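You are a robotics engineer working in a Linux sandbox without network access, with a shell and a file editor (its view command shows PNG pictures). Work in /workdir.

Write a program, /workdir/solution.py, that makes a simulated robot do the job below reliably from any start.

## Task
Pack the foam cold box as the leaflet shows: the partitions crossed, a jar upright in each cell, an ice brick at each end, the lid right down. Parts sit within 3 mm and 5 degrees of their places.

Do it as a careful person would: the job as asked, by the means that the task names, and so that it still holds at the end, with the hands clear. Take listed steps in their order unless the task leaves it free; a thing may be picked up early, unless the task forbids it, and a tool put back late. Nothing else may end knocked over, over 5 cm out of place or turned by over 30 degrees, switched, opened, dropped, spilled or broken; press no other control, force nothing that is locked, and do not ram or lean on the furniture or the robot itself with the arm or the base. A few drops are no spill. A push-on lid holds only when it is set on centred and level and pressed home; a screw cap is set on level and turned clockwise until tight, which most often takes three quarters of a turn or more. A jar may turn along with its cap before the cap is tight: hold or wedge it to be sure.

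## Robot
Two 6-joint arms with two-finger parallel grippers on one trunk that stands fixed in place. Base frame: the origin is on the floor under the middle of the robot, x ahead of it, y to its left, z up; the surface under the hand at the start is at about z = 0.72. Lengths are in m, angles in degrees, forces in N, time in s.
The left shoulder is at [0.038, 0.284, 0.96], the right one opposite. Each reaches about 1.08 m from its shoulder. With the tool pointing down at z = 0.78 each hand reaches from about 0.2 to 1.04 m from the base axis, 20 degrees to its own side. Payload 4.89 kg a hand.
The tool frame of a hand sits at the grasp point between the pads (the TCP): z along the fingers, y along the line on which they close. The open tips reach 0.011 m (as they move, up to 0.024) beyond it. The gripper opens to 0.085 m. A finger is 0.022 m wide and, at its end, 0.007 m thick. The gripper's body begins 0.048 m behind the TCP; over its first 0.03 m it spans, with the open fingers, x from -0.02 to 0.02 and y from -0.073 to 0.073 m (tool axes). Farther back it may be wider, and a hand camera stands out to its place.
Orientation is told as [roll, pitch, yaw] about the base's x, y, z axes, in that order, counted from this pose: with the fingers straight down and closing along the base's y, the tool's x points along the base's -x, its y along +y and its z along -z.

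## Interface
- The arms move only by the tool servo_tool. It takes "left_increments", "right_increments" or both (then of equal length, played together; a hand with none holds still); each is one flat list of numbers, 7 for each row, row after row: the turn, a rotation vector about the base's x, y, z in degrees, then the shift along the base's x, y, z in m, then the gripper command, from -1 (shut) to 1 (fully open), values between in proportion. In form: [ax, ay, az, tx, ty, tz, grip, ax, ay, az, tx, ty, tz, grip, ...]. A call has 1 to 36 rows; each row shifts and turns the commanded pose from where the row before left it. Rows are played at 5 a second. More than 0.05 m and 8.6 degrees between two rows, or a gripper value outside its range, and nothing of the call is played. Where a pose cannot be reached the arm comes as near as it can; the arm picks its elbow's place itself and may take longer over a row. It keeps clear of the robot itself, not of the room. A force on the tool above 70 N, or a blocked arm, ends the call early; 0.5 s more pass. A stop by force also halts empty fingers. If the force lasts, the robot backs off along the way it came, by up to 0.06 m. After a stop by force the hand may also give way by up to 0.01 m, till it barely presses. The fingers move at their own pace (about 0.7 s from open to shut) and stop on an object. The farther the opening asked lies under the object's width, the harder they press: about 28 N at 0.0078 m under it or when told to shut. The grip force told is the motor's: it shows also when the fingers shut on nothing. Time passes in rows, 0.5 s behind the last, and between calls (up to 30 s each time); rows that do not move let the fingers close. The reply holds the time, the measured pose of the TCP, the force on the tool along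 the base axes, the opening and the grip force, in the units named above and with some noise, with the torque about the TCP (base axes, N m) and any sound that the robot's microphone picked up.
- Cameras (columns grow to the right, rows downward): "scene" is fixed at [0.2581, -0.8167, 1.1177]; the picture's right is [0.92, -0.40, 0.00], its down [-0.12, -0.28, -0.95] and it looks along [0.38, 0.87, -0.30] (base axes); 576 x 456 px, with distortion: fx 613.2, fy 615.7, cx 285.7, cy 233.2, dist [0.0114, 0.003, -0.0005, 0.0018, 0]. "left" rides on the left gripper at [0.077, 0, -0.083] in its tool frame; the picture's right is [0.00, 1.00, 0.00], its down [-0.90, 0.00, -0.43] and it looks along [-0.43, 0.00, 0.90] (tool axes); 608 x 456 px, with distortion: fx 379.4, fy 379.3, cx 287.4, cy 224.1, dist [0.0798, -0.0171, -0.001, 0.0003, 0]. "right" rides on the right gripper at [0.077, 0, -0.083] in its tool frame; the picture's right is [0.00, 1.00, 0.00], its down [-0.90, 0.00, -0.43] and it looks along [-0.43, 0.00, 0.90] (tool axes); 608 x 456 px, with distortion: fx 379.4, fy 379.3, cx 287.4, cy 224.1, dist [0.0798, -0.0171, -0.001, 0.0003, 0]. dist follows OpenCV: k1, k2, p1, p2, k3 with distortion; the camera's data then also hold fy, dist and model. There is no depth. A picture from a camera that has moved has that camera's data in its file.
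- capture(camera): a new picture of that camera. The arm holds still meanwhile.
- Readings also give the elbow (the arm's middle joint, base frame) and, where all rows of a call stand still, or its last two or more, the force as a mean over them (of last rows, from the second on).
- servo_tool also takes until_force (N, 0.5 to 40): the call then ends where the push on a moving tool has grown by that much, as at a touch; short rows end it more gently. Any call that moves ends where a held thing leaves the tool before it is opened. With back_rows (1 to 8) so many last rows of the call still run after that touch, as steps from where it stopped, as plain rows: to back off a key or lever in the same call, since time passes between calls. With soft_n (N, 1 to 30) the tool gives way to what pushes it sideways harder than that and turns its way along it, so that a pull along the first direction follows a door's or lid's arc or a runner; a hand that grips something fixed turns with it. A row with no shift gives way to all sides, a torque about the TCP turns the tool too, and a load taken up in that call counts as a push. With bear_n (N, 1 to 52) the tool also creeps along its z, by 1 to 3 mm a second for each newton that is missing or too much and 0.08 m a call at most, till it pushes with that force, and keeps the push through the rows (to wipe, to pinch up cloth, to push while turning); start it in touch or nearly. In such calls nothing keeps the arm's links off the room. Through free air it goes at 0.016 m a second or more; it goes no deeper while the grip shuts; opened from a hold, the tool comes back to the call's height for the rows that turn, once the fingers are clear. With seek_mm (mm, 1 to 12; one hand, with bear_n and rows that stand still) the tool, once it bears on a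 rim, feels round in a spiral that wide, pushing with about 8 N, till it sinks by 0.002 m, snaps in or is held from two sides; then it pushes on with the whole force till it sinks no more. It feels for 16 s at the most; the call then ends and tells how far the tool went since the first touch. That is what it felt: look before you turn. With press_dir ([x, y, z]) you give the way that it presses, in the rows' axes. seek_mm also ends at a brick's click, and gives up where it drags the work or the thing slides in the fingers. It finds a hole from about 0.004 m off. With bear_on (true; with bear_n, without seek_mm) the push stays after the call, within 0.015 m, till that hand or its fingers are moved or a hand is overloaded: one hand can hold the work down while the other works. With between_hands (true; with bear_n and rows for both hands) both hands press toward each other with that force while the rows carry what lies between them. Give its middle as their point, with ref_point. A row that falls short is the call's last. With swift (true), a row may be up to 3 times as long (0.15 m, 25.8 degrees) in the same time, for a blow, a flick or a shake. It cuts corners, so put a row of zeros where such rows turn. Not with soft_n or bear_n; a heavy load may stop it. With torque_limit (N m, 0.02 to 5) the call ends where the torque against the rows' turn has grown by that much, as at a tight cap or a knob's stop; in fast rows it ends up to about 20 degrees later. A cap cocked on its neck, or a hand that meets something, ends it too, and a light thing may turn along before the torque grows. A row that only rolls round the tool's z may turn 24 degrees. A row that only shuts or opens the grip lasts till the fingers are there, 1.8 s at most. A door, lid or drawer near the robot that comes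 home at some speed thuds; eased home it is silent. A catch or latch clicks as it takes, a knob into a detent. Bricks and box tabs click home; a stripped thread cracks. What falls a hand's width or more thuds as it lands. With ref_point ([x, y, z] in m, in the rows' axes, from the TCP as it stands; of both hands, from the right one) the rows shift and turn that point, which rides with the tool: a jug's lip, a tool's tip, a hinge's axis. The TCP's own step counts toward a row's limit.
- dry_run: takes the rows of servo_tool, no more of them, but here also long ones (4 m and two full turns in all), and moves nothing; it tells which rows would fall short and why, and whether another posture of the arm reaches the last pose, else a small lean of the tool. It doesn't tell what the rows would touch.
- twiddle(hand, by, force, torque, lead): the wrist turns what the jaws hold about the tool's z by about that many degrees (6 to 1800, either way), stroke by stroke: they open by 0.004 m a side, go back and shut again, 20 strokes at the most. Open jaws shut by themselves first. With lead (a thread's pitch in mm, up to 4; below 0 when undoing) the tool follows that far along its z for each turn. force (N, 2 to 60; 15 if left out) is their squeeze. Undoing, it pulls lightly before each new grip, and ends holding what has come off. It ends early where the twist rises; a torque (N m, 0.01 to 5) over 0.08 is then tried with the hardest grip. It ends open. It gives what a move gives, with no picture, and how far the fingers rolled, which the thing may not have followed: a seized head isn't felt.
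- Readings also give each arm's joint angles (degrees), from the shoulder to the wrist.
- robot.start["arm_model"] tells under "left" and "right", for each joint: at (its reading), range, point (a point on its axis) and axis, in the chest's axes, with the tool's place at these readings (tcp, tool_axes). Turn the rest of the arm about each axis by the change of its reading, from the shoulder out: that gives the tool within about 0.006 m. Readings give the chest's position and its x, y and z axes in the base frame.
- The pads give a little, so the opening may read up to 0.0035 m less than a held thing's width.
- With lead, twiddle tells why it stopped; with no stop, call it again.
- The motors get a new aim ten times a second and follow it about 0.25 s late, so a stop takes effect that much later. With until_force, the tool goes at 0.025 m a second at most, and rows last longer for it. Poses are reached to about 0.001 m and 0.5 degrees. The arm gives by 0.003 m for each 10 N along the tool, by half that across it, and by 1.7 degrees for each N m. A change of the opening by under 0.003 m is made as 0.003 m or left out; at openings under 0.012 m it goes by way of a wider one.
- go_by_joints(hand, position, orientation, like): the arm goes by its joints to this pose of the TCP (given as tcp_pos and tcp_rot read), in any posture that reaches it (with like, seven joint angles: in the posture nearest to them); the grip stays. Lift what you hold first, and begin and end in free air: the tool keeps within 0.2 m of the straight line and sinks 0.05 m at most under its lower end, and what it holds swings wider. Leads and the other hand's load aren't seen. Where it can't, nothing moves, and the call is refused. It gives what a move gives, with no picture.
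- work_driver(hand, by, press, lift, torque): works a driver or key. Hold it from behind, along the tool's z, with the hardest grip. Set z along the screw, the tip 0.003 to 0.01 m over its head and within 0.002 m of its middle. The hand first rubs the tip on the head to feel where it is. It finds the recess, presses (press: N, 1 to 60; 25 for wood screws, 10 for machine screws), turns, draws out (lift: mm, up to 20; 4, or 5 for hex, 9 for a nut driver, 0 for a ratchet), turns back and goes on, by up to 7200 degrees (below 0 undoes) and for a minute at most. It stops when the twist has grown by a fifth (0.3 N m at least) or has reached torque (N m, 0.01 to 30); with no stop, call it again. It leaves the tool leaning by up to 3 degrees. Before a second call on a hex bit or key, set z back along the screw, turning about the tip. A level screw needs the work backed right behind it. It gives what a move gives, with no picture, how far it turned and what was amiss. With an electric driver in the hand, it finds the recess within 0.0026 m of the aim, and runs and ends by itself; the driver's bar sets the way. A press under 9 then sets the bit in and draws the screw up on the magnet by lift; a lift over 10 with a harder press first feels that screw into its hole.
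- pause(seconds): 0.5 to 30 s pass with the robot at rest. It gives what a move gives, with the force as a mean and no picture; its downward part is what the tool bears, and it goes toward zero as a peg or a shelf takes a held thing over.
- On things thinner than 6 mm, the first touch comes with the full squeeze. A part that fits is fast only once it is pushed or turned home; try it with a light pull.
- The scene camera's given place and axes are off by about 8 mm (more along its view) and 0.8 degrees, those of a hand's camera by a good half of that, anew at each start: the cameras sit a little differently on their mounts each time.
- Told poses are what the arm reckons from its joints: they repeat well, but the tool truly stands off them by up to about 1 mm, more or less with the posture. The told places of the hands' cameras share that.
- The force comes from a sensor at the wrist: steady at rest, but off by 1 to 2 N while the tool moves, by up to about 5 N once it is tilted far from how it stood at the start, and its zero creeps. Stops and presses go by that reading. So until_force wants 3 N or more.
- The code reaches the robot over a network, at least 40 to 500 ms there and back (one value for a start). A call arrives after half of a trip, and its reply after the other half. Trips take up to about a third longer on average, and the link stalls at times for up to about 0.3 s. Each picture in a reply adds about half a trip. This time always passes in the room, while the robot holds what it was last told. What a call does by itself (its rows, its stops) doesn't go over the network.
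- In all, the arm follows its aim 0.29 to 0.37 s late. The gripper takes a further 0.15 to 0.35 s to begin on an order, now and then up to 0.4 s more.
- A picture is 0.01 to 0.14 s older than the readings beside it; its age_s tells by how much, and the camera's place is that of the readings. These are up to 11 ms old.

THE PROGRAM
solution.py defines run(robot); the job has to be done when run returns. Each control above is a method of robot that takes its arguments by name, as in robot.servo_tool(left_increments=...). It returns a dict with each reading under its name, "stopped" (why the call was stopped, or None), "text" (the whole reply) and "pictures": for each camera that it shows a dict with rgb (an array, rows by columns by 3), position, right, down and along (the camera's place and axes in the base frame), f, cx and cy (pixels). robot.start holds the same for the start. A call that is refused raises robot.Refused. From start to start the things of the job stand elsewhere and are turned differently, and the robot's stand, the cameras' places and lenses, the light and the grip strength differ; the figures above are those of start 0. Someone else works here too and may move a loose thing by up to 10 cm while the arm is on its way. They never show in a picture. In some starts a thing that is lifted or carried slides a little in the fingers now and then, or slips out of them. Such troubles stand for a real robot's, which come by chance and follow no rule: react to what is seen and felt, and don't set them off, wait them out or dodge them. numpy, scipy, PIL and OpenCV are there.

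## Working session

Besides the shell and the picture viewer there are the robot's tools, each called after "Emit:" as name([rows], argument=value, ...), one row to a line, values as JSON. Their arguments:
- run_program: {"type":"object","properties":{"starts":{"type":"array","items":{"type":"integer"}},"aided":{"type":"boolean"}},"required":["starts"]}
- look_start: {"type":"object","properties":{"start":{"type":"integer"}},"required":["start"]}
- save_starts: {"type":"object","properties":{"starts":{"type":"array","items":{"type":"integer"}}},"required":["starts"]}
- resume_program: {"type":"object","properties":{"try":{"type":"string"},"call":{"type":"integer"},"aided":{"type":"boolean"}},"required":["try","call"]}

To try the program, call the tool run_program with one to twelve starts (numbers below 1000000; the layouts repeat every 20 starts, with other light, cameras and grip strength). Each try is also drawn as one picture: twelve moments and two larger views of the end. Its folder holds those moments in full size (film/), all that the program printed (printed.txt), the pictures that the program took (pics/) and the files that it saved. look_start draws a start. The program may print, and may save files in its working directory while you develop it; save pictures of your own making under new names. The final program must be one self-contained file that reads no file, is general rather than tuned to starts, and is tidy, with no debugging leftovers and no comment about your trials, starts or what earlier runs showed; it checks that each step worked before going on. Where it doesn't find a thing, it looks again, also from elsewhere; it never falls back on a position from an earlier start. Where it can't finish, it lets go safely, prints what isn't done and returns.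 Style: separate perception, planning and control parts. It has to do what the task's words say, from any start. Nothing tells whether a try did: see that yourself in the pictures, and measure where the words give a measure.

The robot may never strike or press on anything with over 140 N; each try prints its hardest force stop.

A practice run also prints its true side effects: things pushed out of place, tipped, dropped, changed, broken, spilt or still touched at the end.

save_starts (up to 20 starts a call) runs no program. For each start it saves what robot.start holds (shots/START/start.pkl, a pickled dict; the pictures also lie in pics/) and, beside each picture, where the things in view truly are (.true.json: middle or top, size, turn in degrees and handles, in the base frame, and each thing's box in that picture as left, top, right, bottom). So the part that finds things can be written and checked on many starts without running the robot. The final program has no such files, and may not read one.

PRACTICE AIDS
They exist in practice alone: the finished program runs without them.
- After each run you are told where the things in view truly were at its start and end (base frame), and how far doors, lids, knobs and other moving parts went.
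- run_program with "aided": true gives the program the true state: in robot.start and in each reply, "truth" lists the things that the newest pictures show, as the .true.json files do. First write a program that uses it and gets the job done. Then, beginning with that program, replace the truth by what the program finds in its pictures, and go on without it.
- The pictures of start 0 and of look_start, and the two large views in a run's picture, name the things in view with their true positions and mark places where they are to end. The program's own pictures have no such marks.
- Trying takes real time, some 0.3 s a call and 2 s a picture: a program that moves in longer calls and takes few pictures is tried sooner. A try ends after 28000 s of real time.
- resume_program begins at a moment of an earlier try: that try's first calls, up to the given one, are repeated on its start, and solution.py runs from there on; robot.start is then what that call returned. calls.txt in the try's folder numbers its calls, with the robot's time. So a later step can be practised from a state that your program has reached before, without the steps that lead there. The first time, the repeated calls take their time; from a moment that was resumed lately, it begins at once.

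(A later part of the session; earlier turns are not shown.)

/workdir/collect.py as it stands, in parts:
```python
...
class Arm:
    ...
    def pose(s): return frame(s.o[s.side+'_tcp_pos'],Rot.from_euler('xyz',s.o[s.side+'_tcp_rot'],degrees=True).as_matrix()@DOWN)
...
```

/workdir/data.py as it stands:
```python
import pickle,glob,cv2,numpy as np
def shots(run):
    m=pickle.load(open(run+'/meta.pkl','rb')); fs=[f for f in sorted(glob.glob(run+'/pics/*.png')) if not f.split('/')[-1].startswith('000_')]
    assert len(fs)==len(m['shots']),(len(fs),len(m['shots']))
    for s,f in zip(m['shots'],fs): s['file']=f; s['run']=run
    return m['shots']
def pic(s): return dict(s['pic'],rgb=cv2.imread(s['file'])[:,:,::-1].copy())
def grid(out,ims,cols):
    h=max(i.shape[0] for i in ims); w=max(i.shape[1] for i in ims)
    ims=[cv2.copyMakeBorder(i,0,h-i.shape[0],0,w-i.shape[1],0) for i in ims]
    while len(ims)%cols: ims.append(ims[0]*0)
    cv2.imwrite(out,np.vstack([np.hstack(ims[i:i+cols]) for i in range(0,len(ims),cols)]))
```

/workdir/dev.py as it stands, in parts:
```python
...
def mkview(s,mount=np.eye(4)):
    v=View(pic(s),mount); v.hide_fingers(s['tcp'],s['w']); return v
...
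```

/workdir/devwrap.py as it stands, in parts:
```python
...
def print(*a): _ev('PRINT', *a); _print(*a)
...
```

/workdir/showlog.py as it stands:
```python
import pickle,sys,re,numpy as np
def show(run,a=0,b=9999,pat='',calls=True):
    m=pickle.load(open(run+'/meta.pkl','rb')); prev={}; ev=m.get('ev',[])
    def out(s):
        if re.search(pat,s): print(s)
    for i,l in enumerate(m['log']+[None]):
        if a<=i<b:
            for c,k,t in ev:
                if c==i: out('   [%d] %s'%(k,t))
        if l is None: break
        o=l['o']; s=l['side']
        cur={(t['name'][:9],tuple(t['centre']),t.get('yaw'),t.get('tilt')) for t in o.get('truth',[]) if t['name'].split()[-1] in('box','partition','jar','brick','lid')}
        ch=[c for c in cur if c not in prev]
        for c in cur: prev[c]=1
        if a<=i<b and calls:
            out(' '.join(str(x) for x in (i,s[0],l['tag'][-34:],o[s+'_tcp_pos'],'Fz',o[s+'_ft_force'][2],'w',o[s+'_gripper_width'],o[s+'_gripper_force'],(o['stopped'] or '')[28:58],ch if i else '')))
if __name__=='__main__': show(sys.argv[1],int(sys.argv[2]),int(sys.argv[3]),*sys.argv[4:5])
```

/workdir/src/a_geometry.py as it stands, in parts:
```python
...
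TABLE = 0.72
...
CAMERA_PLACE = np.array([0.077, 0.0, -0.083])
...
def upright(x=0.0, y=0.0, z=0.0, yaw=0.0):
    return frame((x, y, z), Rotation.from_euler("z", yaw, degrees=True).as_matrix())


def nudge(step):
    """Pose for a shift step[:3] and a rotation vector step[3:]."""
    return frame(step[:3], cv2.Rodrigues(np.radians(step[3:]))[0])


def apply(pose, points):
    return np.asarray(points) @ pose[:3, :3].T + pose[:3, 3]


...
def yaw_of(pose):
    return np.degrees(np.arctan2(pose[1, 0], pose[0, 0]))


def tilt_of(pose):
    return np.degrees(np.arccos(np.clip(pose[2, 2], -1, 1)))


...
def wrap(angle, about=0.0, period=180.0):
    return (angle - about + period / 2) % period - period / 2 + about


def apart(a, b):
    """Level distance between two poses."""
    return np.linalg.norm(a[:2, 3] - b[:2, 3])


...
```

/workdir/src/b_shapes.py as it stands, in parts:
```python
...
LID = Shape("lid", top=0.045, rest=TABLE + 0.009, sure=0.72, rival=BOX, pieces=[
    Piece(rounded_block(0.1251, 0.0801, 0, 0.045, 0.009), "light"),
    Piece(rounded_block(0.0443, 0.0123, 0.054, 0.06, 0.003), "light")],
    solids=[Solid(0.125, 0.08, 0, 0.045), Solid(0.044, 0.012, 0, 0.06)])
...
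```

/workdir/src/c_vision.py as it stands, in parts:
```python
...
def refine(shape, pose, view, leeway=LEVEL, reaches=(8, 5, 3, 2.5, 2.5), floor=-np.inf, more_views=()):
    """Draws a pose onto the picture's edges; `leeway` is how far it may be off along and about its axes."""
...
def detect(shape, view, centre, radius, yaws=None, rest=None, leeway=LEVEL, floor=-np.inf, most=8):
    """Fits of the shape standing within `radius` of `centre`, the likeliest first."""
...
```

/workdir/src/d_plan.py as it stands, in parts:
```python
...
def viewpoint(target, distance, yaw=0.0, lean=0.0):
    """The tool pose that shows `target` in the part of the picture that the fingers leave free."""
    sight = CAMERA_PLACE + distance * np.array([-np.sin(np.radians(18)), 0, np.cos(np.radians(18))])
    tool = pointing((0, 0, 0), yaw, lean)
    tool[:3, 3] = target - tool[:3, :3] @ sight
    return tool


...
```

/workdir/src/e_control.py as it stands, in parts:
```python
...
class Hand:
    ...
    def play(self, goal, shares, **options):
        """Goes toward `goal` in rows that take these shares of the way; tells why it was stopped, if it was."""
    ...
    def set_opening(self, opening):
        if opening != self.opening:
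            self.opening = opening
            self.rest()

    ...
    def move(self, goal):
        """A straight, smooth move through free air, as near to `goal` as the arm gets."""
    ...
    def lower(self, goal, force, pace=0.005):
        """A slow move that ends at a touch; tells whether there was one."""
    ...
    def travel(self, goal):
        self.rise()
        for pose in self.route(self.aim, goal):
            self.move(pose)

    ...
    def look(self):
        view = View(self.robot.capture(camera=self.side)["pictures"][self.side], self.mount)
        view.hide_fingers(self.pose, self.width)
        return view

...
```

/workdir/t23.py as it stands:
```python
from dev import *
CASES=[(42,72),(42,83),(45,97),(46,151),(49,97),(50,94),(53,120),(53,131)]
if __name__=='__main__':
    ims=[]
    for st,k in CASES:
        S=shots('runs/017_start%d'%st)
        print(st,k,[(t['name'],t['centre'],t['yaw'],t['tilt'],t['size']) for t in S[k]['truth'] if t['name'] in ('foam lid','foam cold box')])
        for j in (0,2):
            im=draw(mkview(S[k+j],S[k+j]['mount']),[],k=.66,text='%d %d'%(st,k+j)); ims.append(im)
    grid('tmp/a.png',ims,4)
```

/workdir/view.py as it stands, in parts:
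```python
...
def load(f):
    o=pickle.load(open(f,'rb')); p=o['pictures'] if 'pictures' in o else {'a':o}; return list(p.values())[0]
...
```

View /workdir/tmp/a.png

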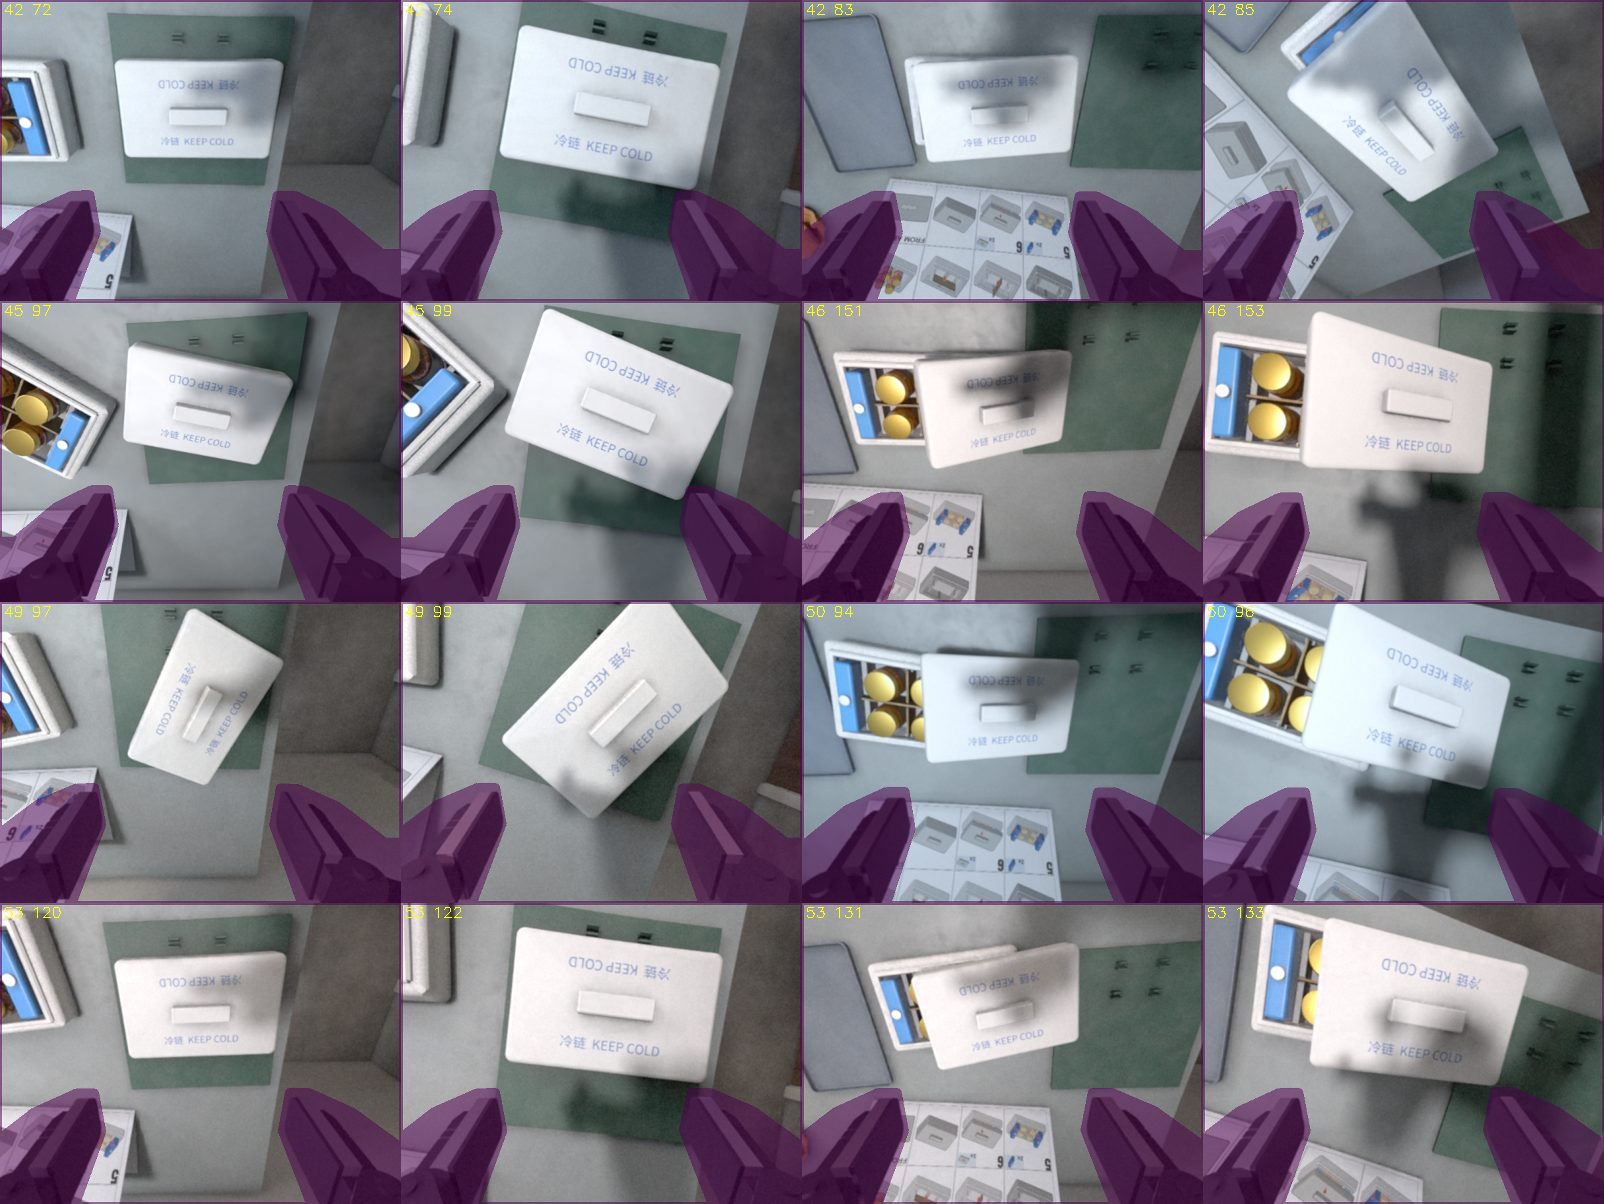

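```bash
cd /workdir && cat > t24.py <<'EOF'
from t23 import *
import sys,multiprocessing as mp
ASKEW=np.array([0.02,0.02,0.02,12,12,8])
def tipped(shape,pose,roll,pitch): return pose@nudge((0,0,shape.top,roll,pitch,0))@upright(z=-shape.top)
def find_lid(view,centre,radius):
    rough=[fit.pose for rest in (LID.rest,TABLE+0.06) for fit in detect(LID,view,centre,radius,rest=rest,most=4)]
    fits=[refine(LID,tipped(LID,pose,*t),view,ASKEW,(20,12,8,5,3,2.5,2.5)) for pose in rough for t in ((0,0),(0,15),(0,-15),(20,0),(-20,0))]
    return sorted(fits,key=lambda f:-f.support*np.sqrt(f.visible))
def aim(s,d):
    sight=CAMERA_PLACE+d*np.array([-np.sin(np.radians(18)),0,np.cos(np.radians(18))]); return apply(s['tcp'],sight)
def job(a):
    st,k,d=a
    s=shots('runs/017_start%d'%st)[k]; v=mkview(s,s['mount']); t=[t for t in s['truth'] if t['name']=='foam lid'][0]
    t0=time.time(); F=find_lid(v,aim(s,d)+(.03,.02,0),.2)
    f=F[0]; n=sum(apart(g.pose,f.pose)<.003 and g.support>f.support-.05 for g in F)
    o=[g for g in F if apart(g.pose,f.pose)>.02]
    return '%d %d v%.2f s%.2f w%.2f err %s yaw %.1f tilt %.1f/%d n%d next %.2f %.1fs'%(st,k,f.visible,f.support,f.weakest,((apply(f.pose,(0,0,.03))-t['centre'])*1000).round(1),wrap(yaw_of(f.pose)-t['yaw']),tilt_of(f.pose),t['tilt'],n,o[0].support if o else 0,time.time()-t0)
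if __name__=='__main__':
    A=[(st,k+j,.42 if j==0 else .33) for st,k in CASES for j in range(4)]+[(48,14,.42),(48,95,.42),(48,114,.42)]
    with mp.Pool(2) as P:
        for r in P.imap(job,A): print(r,flush=True)
EOF
OMP_NUM_THREADS=1 python3 t24.py
```

```text
42 72 v1.00 s0.95 w0.93 err [-1.2  0.1  1.3] yaw -0.1 tilt 0.2/0 n11 next 0.62 3.8s
42 73 v0.95 s1.00 w1.00 err [-1.2 -1.   0.8] yaw -0.1 tilt 0.3/0 n8 next 0.59 3.7s
42 74 v1.00 s1.00 w1.00 err [-0.4 -0.8  0.7] yaw -0.2 tilt 0.4/0 n10 next 0.54 4.4s
42 75 v0.87 s0.99 w0.97 err [-0.7  0.3  0.8] yaw -0.0 tilt 0.3/0 n9 next 0.61 4.0s
42 83 v1.00 s0.95 w0.95 err [ 0.8 -0.3 -2.8] yaw 1.6 tilt 5.1/6 n6 next 0.58 3.4s
42 84 v0.94 s0.94 w0.87 err [-0.1 -1.2  0.3] yaw 0.8 tilt 5.9/6 n5 next 0.64 3.8s
42 85 v0.95 s0.95 w0.88 err [-0.1 -1.   0.5] yaw 0.9 tilt 5.8/6 n4 next 0.61 4.0s
42 86 v0.87 s0.97 w0.93 err [-0.  -0.2 -0.6] yaw 0.8 tilt 6.4/6 n6 next 0.57 3.6s
45 97 v1.00 s1.00 w1.00 err [-0.3 -0.5  1.6] yaw -0.5 tilt 6.0/6 n10 next 0.55 3.5s
45 98 v0.94 s0.91 w0.75 err [ 0.3 -1.5  0.5] yaw -0.5 tilt 5.5/6 n4 next 0.66 3.5s
45 99 v0.98 s1.00 w1.00 err [-0.2 -0.7  0.3] yaw -0.5 tilt 6.0/6 n12 next 0.56 4.1s
45 100 v0.88 s0.93 w0.91 err [-0.3  0.2  1.7] yaw -0.3 tilt 6.5/6 n6 next 0.55 3.8s
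46 151 v1.00 s0.77 w0.69 err [ 1.8 -3.  -2.9] yaw 2.0 tilt 21.6/25 n1 next 0.57 3.2s
46 152 v0.82 s0.51 w0.48 err [ -3.8 -49.9  33.8] yaw 8.1 tilt 16.7/25 n1 next 0.52 3.5s
46 153 v1.00 s0.90 w0.75 err [ 0.3 -0.7  0.3] yaw 0.1 tilt 24.2/25 n4 next 0.53 3.8s
46 154 v1.00 s0.55 w0.38 err [  42.6 -174.9 -105.8] yaw 89.1 tilt 24.7/25 n1 next 0.53 3.6s
49 97 v1.00 s0.99 w0.99 err [-0.5  0.8  2.1] yaw 0.0 tilt 5.7/6 n12 next 0.63 3.6s
49 98 v1.00 s0.85 w0.82 err [-1.1 -0.6  1.5] yaw 0.2 tilt 5.3/6 n5 next 0.56 4.0s
49 99 v0.94 s0.99 w0.99 err [-0.1  1.   0.7] yaw 0.1 tilt 5.5/6 n5 next 0.66 3.8s
49 100 v0.85 s1.00 w1.00 err [-0.1  1.8  1.4] yaw -0.1 tilt 5.7/6 n4 next 0.55 3.5s
50 94 v1.00 s0.86 w0.72 err [-0.5 -0.2  0.3] yaw 0.1 tilt 18.7/19 n9 next 0.63 3.6s
50 95 v0.92 s0.89 w0.85 err [-0.6  0.3  0.2] yaw 0.1 tilt 19.0/19 n2 next 0.57 3.7s
50 96 v0.98 s0.95 w0.88 err [-0.7  0.4 -2.2] yaw -0.1 tilt 17.8/19 n5 next 0.62 4.3s
50 97 v0.87 s0.96 w0.89 err [-0.2  0.3 -0. ] yaw 0.0 tilt 18.8/19 n5 next 0.66 3.5s
53 120 v1.00 s0.97 w0.95 err [-0.9 -0.5  1.3] yaw 0.3 tilt 0.3/0 n11 next 0.52 3.4s
53 121 v0.93 s1.00 w1.00 err [-0.6 -0.6  0.7] yaw 0.2 tilt 0.5/0 n9 next 0.59 3.9s
53 122 v1.00 s1.00 w1.00 err [ 0.1 -0.1  0.3] yaw 0.2 tilt 0.2/0 n7 next 0.55 3.9s
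53 123 v0.84 s0.98 w0.95 err [-0.4  0.5  0.8] yaw 0.3 tilt 0.3/0 n9 next 0.55 3.8s
53 131 v1.00 s0.84 w0.77 err [-0.1 -1.   0.1] yaw -0.1 tilt 8.4/9 n9 next 0.61 3.2s
53 132 v0.96 s0.94 w0.93 err [ 2.5  3.1 -6. ] yaw -0.5 tilt 8.2/9 n1 next 0.49 3.3s
53 133 v1.00 s0.95 w0.87 err [ 0.5 -0.8 -0.4] yaw -0.4 tilt 8.6/9 n5 next 0.52 3.6s
53 134 v0.83 s0.92 w0.84 err [ 1.6 -3.6 -3.5] yaw -0.3 tilt 8.6/9 n3 next 0.52 3.3s
48 14 v1.00 s0.96 w0.94 err [-1.5 -0.   2.8] yaw -0.0 tilt 4.1/4 n5 next 0.78 3.4s
48 95 v1.00 s0.79 w0.69 err [-0.5  0.9  0.7] yaw 0.0 tilt 3.6/4 n7 next 0.51 4.3s
48 114 v1.00 s0.80 w0.71 err [-0.2  0.6  0.7] yaw 0.1 tilt 3.5/4 n7 next 0.50 4.2s
```

```bash
cd /workdir && python3 - <<'EOF'
import pickle,glob
for r in sorted(glob.glob('runs/01[5-7]_*')):
    m=pickle.load(open(r+'/meta.pkl','rb')); L=m['log']; line=''
    for i,l in enumerate(L):
        if ('close_box' in l['tag'] or 'clear_box' in l['tag']) and ('shut_on' in l['tag'] or 'shut_on' in L[i-1]['tag'] or 'shut_on' in L[i-2]['tag']):
            s=l['side']; o=l['o']
            line+=' %s[%.0f]%.1f/%.1f'%('S' if 'shut_on' in l['tag'] else 'm',l['w']*1000,o[s+'_gripper_width']*1000,o[s+'_gripper_force'])
    if line: print(r[5:],line)
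EOF
```

```text
Traceback (most recent call last):
  File "<stdin>", line 3, in <module>
FileNotFoundError: [Errno 2] No such file or directory: 'runs/015_start38/meta.pkl'
```

```bash
cd /workdir && cat > t25.py <<'EOF'
import pickle,glob,sys
for r in sorted(glob.glob('runs/%s_*/meta.pkl'%sys.argv[1])):
    m=pickle.load(open(r,'rb')); L=m['log']; line=''
    for i,l in enumerate(L):
        if ('close_box' in l['tag'] or 'clear_box' in l['tag']) and ('shut_on' in l['tag'] or 'shut_on' in L[i-1]['tag'] or 'shut_on' in L[i-2]['tag']):
            s=l['side']; o=l['o']
            line+=' %s[%.0f]%.1f/%.1f'%('S' if 'shut_on' in l['tag'] else 'm',l['w']*1000,o[s+'_gripper_width']*1000,o[s+'_gripper_force'])
    if line: print(r[5:-9],line)
EOF
python3 t25.py '01[0-7]'
```

```text
011_start31  S[23]23.9/0.0 S[23]24.7/4.0 S[23]23.6/1.2 m[23]23.6/1.1 m[23]23.6/1.0
011_start32  S[23]23.5/3.3 m[23]23.1/1.8 m[23]22.8/1.7
011_start33  S[23]24.0/4.3 m[23]23.6/3.7 m[23]23.2/1.5
011_start36  S[23]23.6/4.4 m[23]22.8/2.0 m[23]22.8/1.7
011_start37  S[23]27.1/1.9 S[23]24.4/1.9 m[23]24.0/1.3 m[23]24.0/1.0
011_start39  S[23]24.4/2.8 m[23]24.1/1.4 m[23]24.9/1.1 S[23]24.9/3.3 m[23]24.1/1.6 m[23]24.1/1.8
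011_start40  S[23]24.1/3.3 m[23]23.4/1.9 m[23]23.4/0.9
011_start41  S[23]33.1/0.4 S[23]22.6/2.9 m[23]22.2/2.2 m[23]22.2/2.4
016_start35  S[23]24.1/3.5 m[23]23.2/1.6 m[23]23.2/1.5
016_start38  S[23]24.2/4.0 m[23]23.0/2.7 m[23]23.0/2.0
016_start43  S[23]32.8/0.1 S[23]25.2/5.0 S[23]23.2/3.0 m[23]22.7/2.3 m[23]22.7/2.5
017_start42  S[23]24.3/2.9 m[23]23.7/1.6 m[23]26.7/1.6 S[23]24.3/3.0 m[23]24.0/1.6 m[23]23.7/1.6
017_start45  S[23]24.4/3.6 m[23]23.5/1.4 m[23]23.5/1.3
017_start46  S[23]24.0/3.9 m[23]23.5/1.9 m[23]23.5/2.0
017_start49  S[23]24.0/2.6 m[23]23.5/1.7 m[23]23.5/0.2
017_start50  S[23]23.2/15.4 m[23]22.8/0.2 m[23]22.8/0.1 S[23]22.4/19.4 m[23]22.8/0.1 m[23]22.8/0.0 S[23]25.1/5.9 S[23]31.2/2.0 S[23]23.6/4.6 m[23]23.2/2.7 m[23]23.2/1.9
017_start53  S[23]23.9/1.7 m[23]23.5/1.5 m[23]23.1/0.1 S[23]23.9/3.9 m[23]23.5/2.1 m[23]23.5/1.9
```

```bash
cd /workdir && python3 showlog.py runs/017_start50 0 9999 'close_box|clear_box|lid|PRINT' | cut -c1-230 | tail -62 | head -48; python3 - <<'EOF'
import pickle
m=pickle.load(open('/workdir/runs/017_start50/meta.pkl','rb'))
for l in m['log']:
    if 'shut_on' in l['tag'] and 'close_box' in l['tag']: print(l['n'],l['o']['t'],l['o']['text'][:300].replace('\n',' | '))
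EOF
```

```text
   [38] PRINT Setback-dropper jar insert/move/play/servo_tool 3 15
   [38] PRINT Setback: the jar slipped out of the fingers.
   [50] PRINT Setback-dropper jar insert/move/play/servo_tool 4 17
   [50] PRINT Setback: the jar slipped out of the fingers.
177 r close_box/use/park/move/play [0.4492, -0.4199, 1.05] Fz -1.1 w 0.0851 0.1  []
   [81] spot close_box/find_box box v0.82 s0.83 w0.74 err [0.6, 0.1, -0.0, -0.4]
   [82] spot close_box/take/measure lid v1.00 s0.90 w0.89 err [0.4, 0.4, 0.0, 0.6]
180 l close_box/take/grasp/move/play [0.7577, 0.3075, 0.88] Fz 0.1 w 0.0407 0.0  []
181 l close_box/take/grasp/move/play [0.7575, 0.3075, 0.8425] Fz 0.9 w 0.0407 0.1  []
   [83] refine grasp lid v0.52 s0.78 w0.78 err [0.7, 0.1, 0.4, 0.5]
182 l close_box/take/grasp/move/play [0.7572, 0.3076, 0.838] Fz 0.8 w 0.0407 0.0  []
185 l close_box/take/rise/move/play [0.7572, 0.3075, 0.8706] Fz -0.7 w 0.0228 0.2 : the held thing left the tool [('foam lid', (0.757, 0.308, 0.759), -89.0, 0)]
   [83] PRINT Setback: the lid slipped out of the fingers.
   [87] spot close_box/take/measure lid v1.00 s0.89 w0.89 err [0.0, 0.9, 0.3, -0.2]
192 l close_box/take/grasp/move/play [0.7582, 0.3079, 0.88] Fz 0.3 w 0.0395 0.0  []
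193 l close_box/take/grasp/move/play [0.7577, 0.3077, 0.8432] Fz 0.5 w 0.0395 0.1  []
   [88] refine grasp lid v0.52 s0.79 w0.78 err [0.6, 0.3, 0.3, -0.2]
194 l close_box/take/grasp/move/play [0.7568, 0.3073, 0.8383] Fz 0.2 w 0.0395 0.0  []
197 l close_box/take/rise/move/play [0.7572, 0.3074, 0.8463] Fz -0.4 w 0.0228 0.1 : the held thing left the tool []
   [88] PRINT Setback: the lid slipped out of the fingers.
   [92] spot close_box/take/measure lid v1.00 s0.89 w0.89 err [0.1, 0.2, -0.1, -0.2]
204 l close_box/take/grasp/move/play [0.7568, 0.3071, 0.8801] Fz 0.6 w 0.0403 0.1  []
205 l close_box/take/grasp/move/play [0.7566, 0.3075, 0.8431] Fz 0.7 w 0.0403 0.0  []
   [93] refine grasp lid v0.52 s0.85 w0.83 err [0.4, -0.3, 0.3, -0.2]
206 l close_box/take/grasp/move/play [0.7567, 0.3074, 0.8381] Fz 0.5 w 0.0403 0.0  []
208 l rasp/shut_on/set_opening/rest/play [0.7564, 0.3075, 0.799] Fz 1.2 w 0.0251 5.9 : the held thing left the tool [('foam lid', (0.756, 0.308, 0.759), -89.0, 0)]
211 l close_box/take/rise/move/play [0.7565, 0.3074, 0.8939] Fz -1.2 w 0.0232 2.7  [('foam lid', (0.756, 0.308, 0.854), -89.0, 0)]
212 l close_box/move/play [0.6822, 0.3075, 0.8938] Fz -0.4 w 0.0232 1.9  [('foam lid', (0.682, 0.308, 0.854), -89.0, 0)]
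   [93] PRINT Setback-dropper lid 7 18
213 l close_box/move/play [0.6821, -0.0514, 0.9337] Fz 0.0 w 0.0228 0.1  [('foam lid', (0.683, 0.11, 0.803), -94.0, 19), ('blue ice ', (0.696, 0.039, 0.769), -99.0, 0)]
   [93] PRINT Setback: the lid slipped out of the fingers.
   [97] PRINT Setback-lid [([0.682, -0.051, 0.755], -98.0, 0), ([0.683, 0.11, 0.803], -94.0, 19)]
220 l clear_box/look_from/move/play [0.6691, -0.0504, 1.0223] Fz 0.1 w 0.0851 0.1  []
   [98] spot clear_box lid None
   [108] PRINT Setback: the box is not to be seen.
   [119] PRINT Setback: the box is not to be seen.
   [119] PRINT Not in place: lid.
280 495.0 t: 495.0 | left_tcp_pos: [0.7569, 0.3073, 0.7984] | left_tcp_rot: [0.2, 0.1, 90.7] | left_ft_force: [-0.4, -0.2, 0.7] | left_mean force: [0.16, -0.25, 0.54] | left_ft_torque: [0.02, -0.02, 0.01] | left_gripper_width: 0.0232 | left_gripper_force: 15.4 | left_joint angles: [-1.8, 41.5, 0.0, 85.7, 127.1, 89.9, 88.9] | l
298 527.0 t: 527.0 | left_tcp_pos: [0.7571, 0.3076, 0.7988] | left_tcp_rot: [0.1, 0.1, 90.7] | left_ft_force: [-0.3, 0.6, 1.4] | left_mean force: [0.04, 0.28, 0.89] | left_ft_torque: [-0.14, 0.01, -0.03] | left_gripper_width: 0.0224 | left_gripper_force: 19.4 | left_joint angles: [-1.8, 41.5, 0.0, 85.8, 127.2, 89.9, 88.9] | le
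316 559.6 t: 559.6 | left_tcp_pos: [0.7564, 0.3075, 0.799] | left_tcp_rot: [0.2, -0.1, 90.7] | left_ft_force: [0.0, 0.4, 1.2] | left_mean force: [0.12, 0.1, 0.6] | left_ft_torque: [-0.07, 0.1, 0.0] | left_gripper_width: 0.0251 | left_gripper_force: 5.9 | left_joint angles: [-1.8, 41.5, 0.0, 85.7, 127.0, 90.1, 89.0] | left_elbo
317 561.9 t: 561.9 | left_tcp_pos: [0.7563, 0.3075, 0.7991] | left_tcp_rot: [0.2, -0.1, 90.7] | left_ft_force: [0.0, 0.5, 0.6] | left_mean force: [0.22, 0.24, 0.72] | left_ft_torque: [-0.09, 0.0, 0.01] | left_gripper_width: 0.0312 | left_gripper_force: 2.0 | left_joint angles: [-1.8, 41.5, 0.0, 85.8, 127.0, 90.1, 89.0] | left_
318 563.2 t: 563.2 | left_tcp_pos: [0.7563, 0.3075, 0.7992] | left_tcp_rot: [0.2, -0.1, 90.7] | left_ft_force: [0.2, 0.7, 0.9] | left_mean force: [0.3, 0.27, 0.71] | left_ft_torque: [-0.1, 0.02, 0.02] | left_gripper_width: 0.0236 | left_gripper_force: 4.6 | left_joint angles: [-1.8, 41.5, 0.0, 85.7, 127.0, 90.1, 89.0] | left_e
```

```bash
cd /workdir && ls runs | sed 's/_start.*//' | uniq -c | tr '\n' ' '; ls exp; python3 - <<'EOF'
import pickle,glob,sys
for r in sorted(glob.glob('runs/00*/meta.pkl')+glob.glob('runs/010*/meta.pkl')):
    m=pickle.load(open(r,'rb')); L=m['log']; line=''
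    for i,l in enumerate(L):
        o=l['o']; s=l.get('side','left'); T=[t for t in o.get('truth',[]) or [] if t['name']=='foam lid']
        if T and T[0]['centre'][2]>.83 and o[s+'_gripper_width']<.035:
            line+=' [%.0f]%.1f/%.1f%s'%(l.get('w',0)*1000,o[s+'_gripper_width']*1000,o[s+'_gripper_force'],'' if T[0]['size']==[.25,.16,.06] else T[0]['size'])
    if line: print(r[5:-9],line[:200])
EOF
```

```text
      1 002       1 003      12 004       1 005       2 006       1 007       1 008       1 009       1 010      12 011       1 015       4 016      12 017 e1.py
e2.py
e3.py
e4.py
006_start25  [24]24.5/1.1 [24]24.5/0.9 [24]24.5/1.2 [24]24.5/0.8
```

```bash
cd /workdir && cat exp.sh; for f in exp/*.py; do echo "== $f"; head -40 $f; done | cut -c1-200; for r in 005 007 008 009 010; do ls -d runs/${r}_*; head -c 900 runs/${r}_*/printed.txt; done
```

```text
#!/bin/bash
cd /workdir; cat src/[a-f]_*.py exp/$1.py > solution.py; python3 -c "import solution"
== exp/e1.py
def run(robot):
    L,R=Hand(robot,'left'),Hand(robot,'right')
    R.opening=0
    jar=lambda o:[(t['centre'],t.get('tilt')) for t in o['truth'] if 'jar' in t['name'] and t['centre'][0]<0.79 and -0.05<t['centre'][1]<0.04]
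    tgt=np.array([0.7565,0.0093,0.795])
    L.travel(viewpoint(tgt,0.22,-20,62))
    def snap(n):
        o=robot.capture(camera='left'); R.read(o) if 'right_tcp_pos' in o else 0
        print(n,R.pose[:3,3],R.width,jar(o))
    snap('held')
    R.set_opening(0.058); snap('open')
    R.move(upright(z=0.005)@R.aim); snap('up5')
    R.move(upright(z=0.01)@R.aim); snap('up15')
    print('\n'*3000)
== exp/e2.py
def run(robot):
    R=Hand(robot,'right'); R.opening=0.058
    last={}
    real=robot.servo_tool
    class W:
        Refused=robot.Refused
        def servo_tool(s,**k):
            o=real(**k); last['o']=o; return o
    R.robot=W()
    def jar(): 
        return [(t['centre'],t.get('tilt')) for t in last['o']['truth'] if 'jar' in t['name'] and t['centre'][0]<0.79 and -0.05<t['centre'][1]<0.04][0]
    rng=np.random.default_rng(1)
    R.rest(1)
    home=np.array([0.7572,0.009])
    for h in (0.081,0.080,0.079,0.078,0.077,0.076,0.075):
        out=[]
        for k in range(6):
            c=jar()[0]; yaw=11.5+rng.uniform(-8,8)
            p=np.array(c[:2])+rng.uniform(-.001,.001,2)
            R.move(pointing((*p,0.734+h),yaw))
            R.set_opening(0); f=last['o']['right_mean force'][2]; w=R.width; z=R.pose[2,3]
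            R.move(pointing((*home,0.737+h),yaw))
            R.lower(pointing((*home,0.729+h),yaw),5)
            c0=jar()[0]
            R.set_opening(0.058); c1=jar()
            d=np.linalg.norm(np.subtract(c1[0],c0))
            out.append('%.4f F%.1f w%.1f d%.0f'%(z-0.734,f,w*1000,d*1000))
            if d>0.003:
                print('STUCK',h,k,c0,c1,last['o']['right_mean force'])
                R.set_opening(0.066); print('  wide',jar(),last['o']['right_mean force'])
                R.set_opening(0.058); print('  back',jar(),last['o']['right_mean force'])
        print(h,' | '.join(out))
    print('\n'*3000)
== exp/e3.py
import pickle
def run(robot):
    R=Hand(robot,'right'); R.opening=0.056
    last={}; out=[]
    real=robot.servo_tool
    class W:
        Refused=robot.Refused
        def servo_tool(s,**k):
            o=real(**k); last['o']=o; return o
        def capture(s,**k):
            o=robot.capture(**k); out.append(dict(pic=o['pictures']['right'],truth=o['truth'],tcp=R.pose,w=R.width,name=last['n'])); return o
    R.robot=W()
    def jar(): 
        return [(t['centre'],t.get('tilt')) for t in last['o']['truth'] if 'jar' in t['name'] and t['centre'][0]<0.79 and -0.05<t['centre'][1]<0.04][0]
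    F=lambda:last['o'].get('right_mean force',last['o']['right_ft_force'])
    def snap(n): last['n']=n; R.look()
    def settle(goal):
        R.move(goal)
        for _ in range(2):
            e=goal[:3,3]-R.pose[:3,3]
            if abs(e[2])>0.00015: R.move(frame(e)@R.aim)
    rng=np.random.default_rng(2)
    R.rest(1)
    home=np.array([0.7572,0.009]); n=0
    for k in range(24):
        h=0.0774+rng.uniform(-.0003,.0003); yaw=11.5+rng.uniform(-3,3)
        settle(pointing((*(home+rng.uniform(-.001,.001,2)),0.734+h),yaw))
        R.set_opening(0); f=F()[2]; z=R.pose[2,3]
        R.move(pointing((*home,0.737+h),yaw))
        R.lower(pointing((*home,0.729+h),yaw),5)
        c0=jar()[0]
        R.set_opening(0.056); c1=jar()
        d=np.linalg.norm(np.subtract(c1[0],c0))
        print('%.4f F%.1f d%.0f'%(z-0.734,f,d*1000))
        if k==0: snap('free')
        if d>0.003:
            print('STUCK',c0,c1,F()); snap('stuck')
            for dz in (0.002,0.002):
                t=R.lower(upright(z=-dz)@R.aim,12); print('  down',t,R.pose[2,3],jar(),F())
                R.set_opening(0); print('  shut',jar(),R.width,F())
== exp/e4.py
def run(robot):
    R=Hand(robot,'right'); R.opening=0.046
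    def show(n):
        o=robot.pause(seconds=0.5); R.read(o)
        print(n,R.pose[:3,3],R.width,[(t['centre'],t['tilt']) for t in o['truth'] if 'brick' in t['name'] and t['centre'][1]<-0.2])
    R.move(upright(z=-0.03)@R.aim); R.set_opening(0); show('shut')
    R.move(upright(z=0.1)@R.aim); show('up')
    R.move(upright(y=0.15)@R.aim); show('side')
    print('\n'*3000)
runs/005_start1
r 3.3 [ 0.58 -0.24  0.82] at [0.5796, -0.2393, 0.82] [0.1, -50.2, 50.0] F [1.5, 1.1, -0.9] w 0.0852 0.1  []
r 5.4 [ 0.58 -0.26  0.95] at [0.5789, -0.26, 0.9502] [0.2, -50.1, 49.8] F [1.5, 1.5, -1.2] w 0.0852 0.0  []
l 9.5 [0.764 0.295 0.9  ] at [0.7643, 0.2947, 0.9] [0.3, -0.1, 91.2] F [-0.3, 0.0, -0.3] w 0.0452 0.1  []
      CHG ('cold box leaflet', (1.028, -0.046, 0.853), -95.0, 0)
l 11.1 [0.764 0.295 0.85 ] at [0.7641, 0.2946, 0.8498] [0.3, -0.1, 91.2] F [-0.4, -0.2, 0.3] w 0.0452 0.0  []
l 12.2 [0.7639 0.2954 0.8502] at [0.7641, 0.2948, 0.85] [-0.1, 0.3, 90.7] F [-0.4, 0.2, 0.6] w 0.0452 0.0  []
l 13.1 [0.7638 0.2956 0.8502] at [0.7636, 0.2956, 0.85] [-0.1, -0.4, 91.2] F [-0.4, 0.3, -0.2] w 0.0452 0.0  []
l 14.0 [0.7642 0.295  0.8502] at [0.7642, 0.295, 0.8499] [-0.1, 0.3, 91.2] F [-0.4, 0.4, -0.7] w 0.0452 0.0  []
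l 17.2 [0.764 0.295 0.795] at [0.7648, 0.2952, 0.7949] [0.3, -0.1, 91runs/007_start29
Setback: the fingers did not get hold of the short partition.
Setback: no jar is to be seen within reach.
Setback: no jar is to be seen within reach.
Setback: the fingers did not get hold of the jar.
Setback: no jar is to be seen within reach.
Setback: the fingers did not get hold of the jar.
Setback: no jar is to be seen within reach.
Setback: the fingers did not get hold of the jar.
Setback: no jar is to be seen within reach.
Setback: the fingers did not get hold of the jar.
Setback: no jar is to be seen within reach.
Setback: no jar is to be seen within reach.
Setback: no jar is to be seen within reach.
Setback: no jar is to be seen within reach.
Setback: no jar is to be seen within reach.
Not done: the box is not fully packed and the lid is not on.
runs/008_start29
held [0.7567 0.0094 0.8113] 0.0468 [([0.756, 0.009, 0.77], 0)]
open [0.7566 0.0094 0.8109] 0.0579 [([0.757, 0.003, 0.771], 2)]
up5 [0.7568 0.0097 0.8153] 0.0576 [([0.757, 0.003, 0.775], 3)]
up15 [0.7562 0.0088 0.8257] 0.0576 [([0.757, 0.003, 0.785], 2)]






































































































































































































































































































































































































































































































































































































































































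runs/009_start29
0.081 0.0817 F-0.2 w46.5 d0 | 0.0809 F-0.1 w46.5 d0 | 0.0809 F0.0 w46.5 d0 | 0.0811 F0.2 w45.9 d0 | 0.0810 F-0.0 w46.5 d0 | 0.0809 F0.1 w46.8 d0
0.08 0.0800 F0.1 w46.5 d0 | 0.0801 F0.1 w46.5 d0 | 0.0802 F0.1 w46.5 d1 | 0.0797 F0.0 w46.5 d0 | 0.0796 F0.1 w46.8 d0 | 0.0798 F0.2 w46.8 d0
0.079 0.0789 F0.3 w46.5 d0 | 0.0792 F-0.0 w46.5 d0 | 0.0793 F0.4 w46.8 d0 | 0.0793 F0.3 w46.8 d0 | 0.0782 F0.2 w46.5 d0 | 0.0789 F-0.0 w46.8 d0
0.078 0.0777 F0.1 w46.5 d0 | 0.0780 F-0.1 w46.8 d0 | 0.0780 F0.1 w46.8 d0 | 0.0784 F0.1 w46.8 d0 | 0.0779 F0.2 w46.5 d0 | 0.0777 F0.1 w46.8 d1
STUCK 0.077 1 [0.757, 0.009, 0.77] ([0.757, 0.016, 0.771], 2) [0.5, 0.05, -0.86]
  wide ([0.757, 0.019, 0.77], 0) [0.68, -0.31, -0.38]
  back ([0.757, 0.016, 0.77], 0) [0.73, 0.46, 0.1]
0.077 0.0767 F-0.2 w46.8 d1 | 0.0774 F1.5 w46.5 d7 | 0.0768 F0.0 w46.8 d1 | 0.0768 F-0.1 w46.8 d0 | 0.0770 F-0.0 w46.8 d0 | 0.0770 F0.2 w46.5runs/010_start29
0.0776 F0.2 d0
0.0778 F0.1 d0
0.0771 F0.3 d1
0.0781 F0.0 d0
0.0779 F0.2 d0
0.0775 F0.1 d0
0.0771 F0.2 d4
STUCK [0.754, 0.009, 0.77] ([0.753, 0.013, 0.77], 0) [0.06, 0.45, -0.05]
  down False 0.809 ([0.753, 0.013, 0.77], 0) [0.2, 0.6, 0.2]
  shut ([0.754, 0.009, 0.77], 0) 0.0468 [0.15, 0.67, 0.29]
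  open ([0.754, 0.009, 0.77], 0) [0.24, 0.61, 0.08]
  up ([0.754, 0.009, 0.77], 0) [-0.1, 0.5, -0.4]
0.0775 F0.0 d0
0.0776 F0.2 d0
0.0775 F0.2 d5
STUCK [0.753, 0.009, 0.77] ([0.752, 0.014, 0.771], 2) [0.52, 0.01, -0.82]
  down False 0.8093 ([0.752, 0.014, 0.77], 0) [0.2, 1.1, 0.4]
  shut ([0.753, 0.009, 0.77], 0) 0.0468 [0.24, 0.51, 0.38]
  open ([0.753, 0.009, 0.77], 0) [0.26, 0.39, 0.03]
  up ([0.753, 0.009, 0.77], 0) [0.4, 0.1, 0.0]
0.0776 F0.1 d0
0.0777 F1.4 d0
0.0779 F0.0 d0
0.0781 F0.1 d0
0.0774 F0.2 d0
0.0775 F-0.0 d5
STUCK [0.753, 0.008, 0.77] ([0.752, 0.013, 0.771], 2) [0.72, -0.03, -0.
```

```bash
cd /workdir && sed -n 279,281p runs/017_start50/calls.txt | cut -c1-150; cat > exp/e5.py <<'EOF'
def run(robot):
    L=Hand(robot,'left'); L.opening=0.04; R=Hand(robot,'right'); last={}
    real=robot.servo_tool
    class W:
        Refused=robot.Refused
        def servo_tool(s,**k):
            o=real(**k); last['o']=o; return o
        def capture(s,**k): return robot.capture(**k)
    L.robot=W()
    lid=lambda:[(t['centre'],t['size'],t['tilt']) for t in last['o']['truth'] if t['name']=='foam lid']
    base=L.aim.copy(); print(base[:3,3])
    R.travel(viewpoint(np.array([0.757,0.308,0.8]),0.3,90,60))
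    for w in (23,23,22,22,21,21,20,19,17,0):
        L.opening=w/1000; line='%d:'%w
        for k in range(6):
            st=L.play(L.aim,np.zeros(2)); line+=' %.1f/%.1f%s'%(L.width*1000,L.grip_force,'!' if st else '')
        for k in range(2):
            st=L.play(upright(z=0.04)@base,np.r_[np.ones(2)/2,0]); line+=' up %.1f/%.1f%s'%(L.width*1000,L.grip_force,'!' if st else '')
        print(line,lid())
        R.look()
        L.lower(base,4); L.set_opening(0.04); L.move(base); print('    ',lid())
    print('\n'*3000)
EOF
./exp.sh e5
```

```text
279 492.6 s servo_tool
280 495.0 s servo_tool
281 496.2 s servo_tool
```

Emit:
resume_program(try="017_start50", call=279, aided=true)

```text
start 50: the program ran to its end; ended at 664 s after 122 calls; force stops 0; side effects: none; picture: runs/018_start50/film.png
truly, at the start (base frame, m): foam cold box middle [0.682, -0.05, 0.755], turned -99.0 degrees; short partition middle [0.579, 0.307, 0.754], turned -90.0 degrees; long partition middle [0.631, 0.307, 0.754], turned -90.0 degrees; crab roe jar middle [0.678, -0.256, 0.76], turned -88.0 degrees; crab roe jar middle [0.681, -0.34, 0.76], turned -88.0 degrees; crab roe jar middle [0.597, -0.259, 0.76], turned -88.0 degrees; crab roe jar middle [0.599, -0.343, 0.76], turned -88.0 degrees; blue ice brick middle [0.788, -0.255, 0.759], turned -88.0 degrees; blue ice brick middle [0.791, -0.335, 0.759], turned -88.0 degrees; foam lid middle [0.757, 0.308, 0.759], turned -90.0 degrees; jar tray middle [0.705, -0.297, 0.727], turned -88.0 degrees; red tape gun middle [0.704, -0.486, 0.749], turned 2.0 degrees; new waybill label middle [0.645, -0.615, 0.795], turned -90.0 degrees; label feeder middle [0.671, -0.615, 0.757], turned -90.0 degrees
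truly, at the end (base frame, m): foam cold box middle [0.682, -0.051, 0.755], turned -98.0 degrees; short partition middle [0.682, -0.051, 0.759], turned 172.0 degrees; long partition middle [0.682, -0.052, 0.759], turned -98.0 degrees; crab roe jar middle [0.708, -0.091, 0.77], turned -95.0 degrees; crab roe jar middle [0.648, -0.081, 0.77], turned -97.0 degrees; crab roe jar middle [0.718, -0.021, 0.77], turned -96.0 degrees; crab roe jar middle [0.657, -0.012, 0.77], turned -93.0 degrees; blue ice brick middle [0.696, 0.039, 0.769], turned -98.0 degrees; blue ice brick middle [0.669, -0.14, 0.769], turned -98.0 degrees; foam lid middle [0.757, 0.308, 0.759], turned -89.0 degrees; partition rack middle [0.699, 0.308, 0.732], turned -90.0 degrees; cold box leaflet middle [1.031, 0.016, 0.853], turned -94.0 degrees
```

```bash
cd /workdir && grep -v '^$' runs/018_start50/printed.txt; python3 - <<'EOF'
from data import *
fs=sorted(glob.glob('runs/018_start50/pics/*right.png'))
print(len(fs))
grid('tmp/a.png',[cv2.imread(f)[40:340,60:520] for f in fs[-9:]],3)
EOF
```

```text
[0.757  0.3075 0.7984]
23: 23.2/2.2 31.2/1.2! 23.9/4.7 23.2/3.1 23.2/2.2 23.2/2.3 up 23.2/2.3 up 22.8/2.4 [([0.756, 0.308, 0.799], [0.25, 0.16, 0.06], 0)]
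     [([0.757, 0.308, 0.759], [0.25, 0.16, 0.06], 0)]
23: 23.9/4.9 32.7/0.9! 23.6/6.7 32.7/0.1! 23.9/4.1 23.2/2.9 up 23.2/2.1 up 23.2/2.5 [([0.756, 0.308, 0.798], [0.25, 0.16, 0.06], 0)]
     [([0.757, 0.308, 0.759], [0.25, 0.16, 0.06], 0)]
22: 22.8/3.3 31.9/0.0! 22.8/2.1 22.8/1.9 22.8/2.4 22.8/2.5 up 22.8/1.9 up 22.8/1.8 [([0.757, 0.308, 0.798], [0.25, 0.16, 0.06], 0)]
     [([0.757, 0.309, 0.759], [0.25, 0.16, 0.06], 0)]
22: 22.8/2.1 22.8/2.2 22.8/2.3 22.8/2.6 22.8/2.4 22.8/2.1 up 22.8/1.8 up 22.8/2.6 [([0.757, 0.308, 0.799], [0.25, 0.16, 0.06], 0)]
     [([0.757, 0.308, 0.759], [0.25, 0.16, 0.06], 0)]
21: 22.0/4.1 22.0/3.9 21.7/4.0 21.7/3.2 21.7/4.0 21.7/3.5 up 21.7/3.0 up 29.3/1.9! [([0.756, 0.308, 0.759], [0.25, 0.16, 0.06], 0)]
     [([0.756, 0.308, 0.759], [0.25, 0.16, 0.06], 0)]
21: 22.0/3.6 22.0/4.0 22.0/3.2 22.0/3.8 22.0/3.6 22.0/3.2 up 22.0/3.7 up 21.7/2.7 [([0.757, 0.308, 0.799], [0.25, 0.16, 0.06], 0)]
     [([0.757, 0.308, 0.759], [0.25, 0.16, 0.06], 0)]
20: 21.3/3.8 21.3/4.3 21.3/3.9 21.3/4.1 21.3/3.8 21.3/4.1 up 21.3/3.8 up 21.3/4.2 [([0.757, 0.308, 0.799], [0.25, 0.16, 0.06], 0)]
     [([0.757, 0.308, 0.759], [0.25, 0.16, 0.06], 0)]
19: 20.9/8.1 20.5/6.1 20.5/5.9 20.5/6.2 20.5/5.4 20.5/5.9 up 20.5/5.7 up 20.5/5.0 [([0.757, 0.308, 0.799], [0.25, 0.16, 0.06], 0)]
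     [([0.757, 0.308, 0.759], [0.25, 0.16, 0.06], 0)]
17: 19.4/11.6 19.4/7.0 19.8/7.5 19.8/7.7 19.8/7.4 19.8/7.7 up 19.4/7.2 up 19.4/7.5 [([0.757, 0.308, 0.799], [0.25, 0.16, 0.06], 0)]
     [([0.757, 0.308, 0.759], [0.25, 0.16, 0.06], 0)]
0: 20.1/22.9 16.3/23.5 16.0/24.0 16.0/24.4 16.0/23.9 16.0/23.9 up 16.0/23.9 up 16.0/23.9 [([0.757, 0.308, 0.799], [0.25, 0.16, 0.06], 0)]
     [([0.757, 0.308, 0.759], [0.25, 0.16, 0.06], 0)]
10
```

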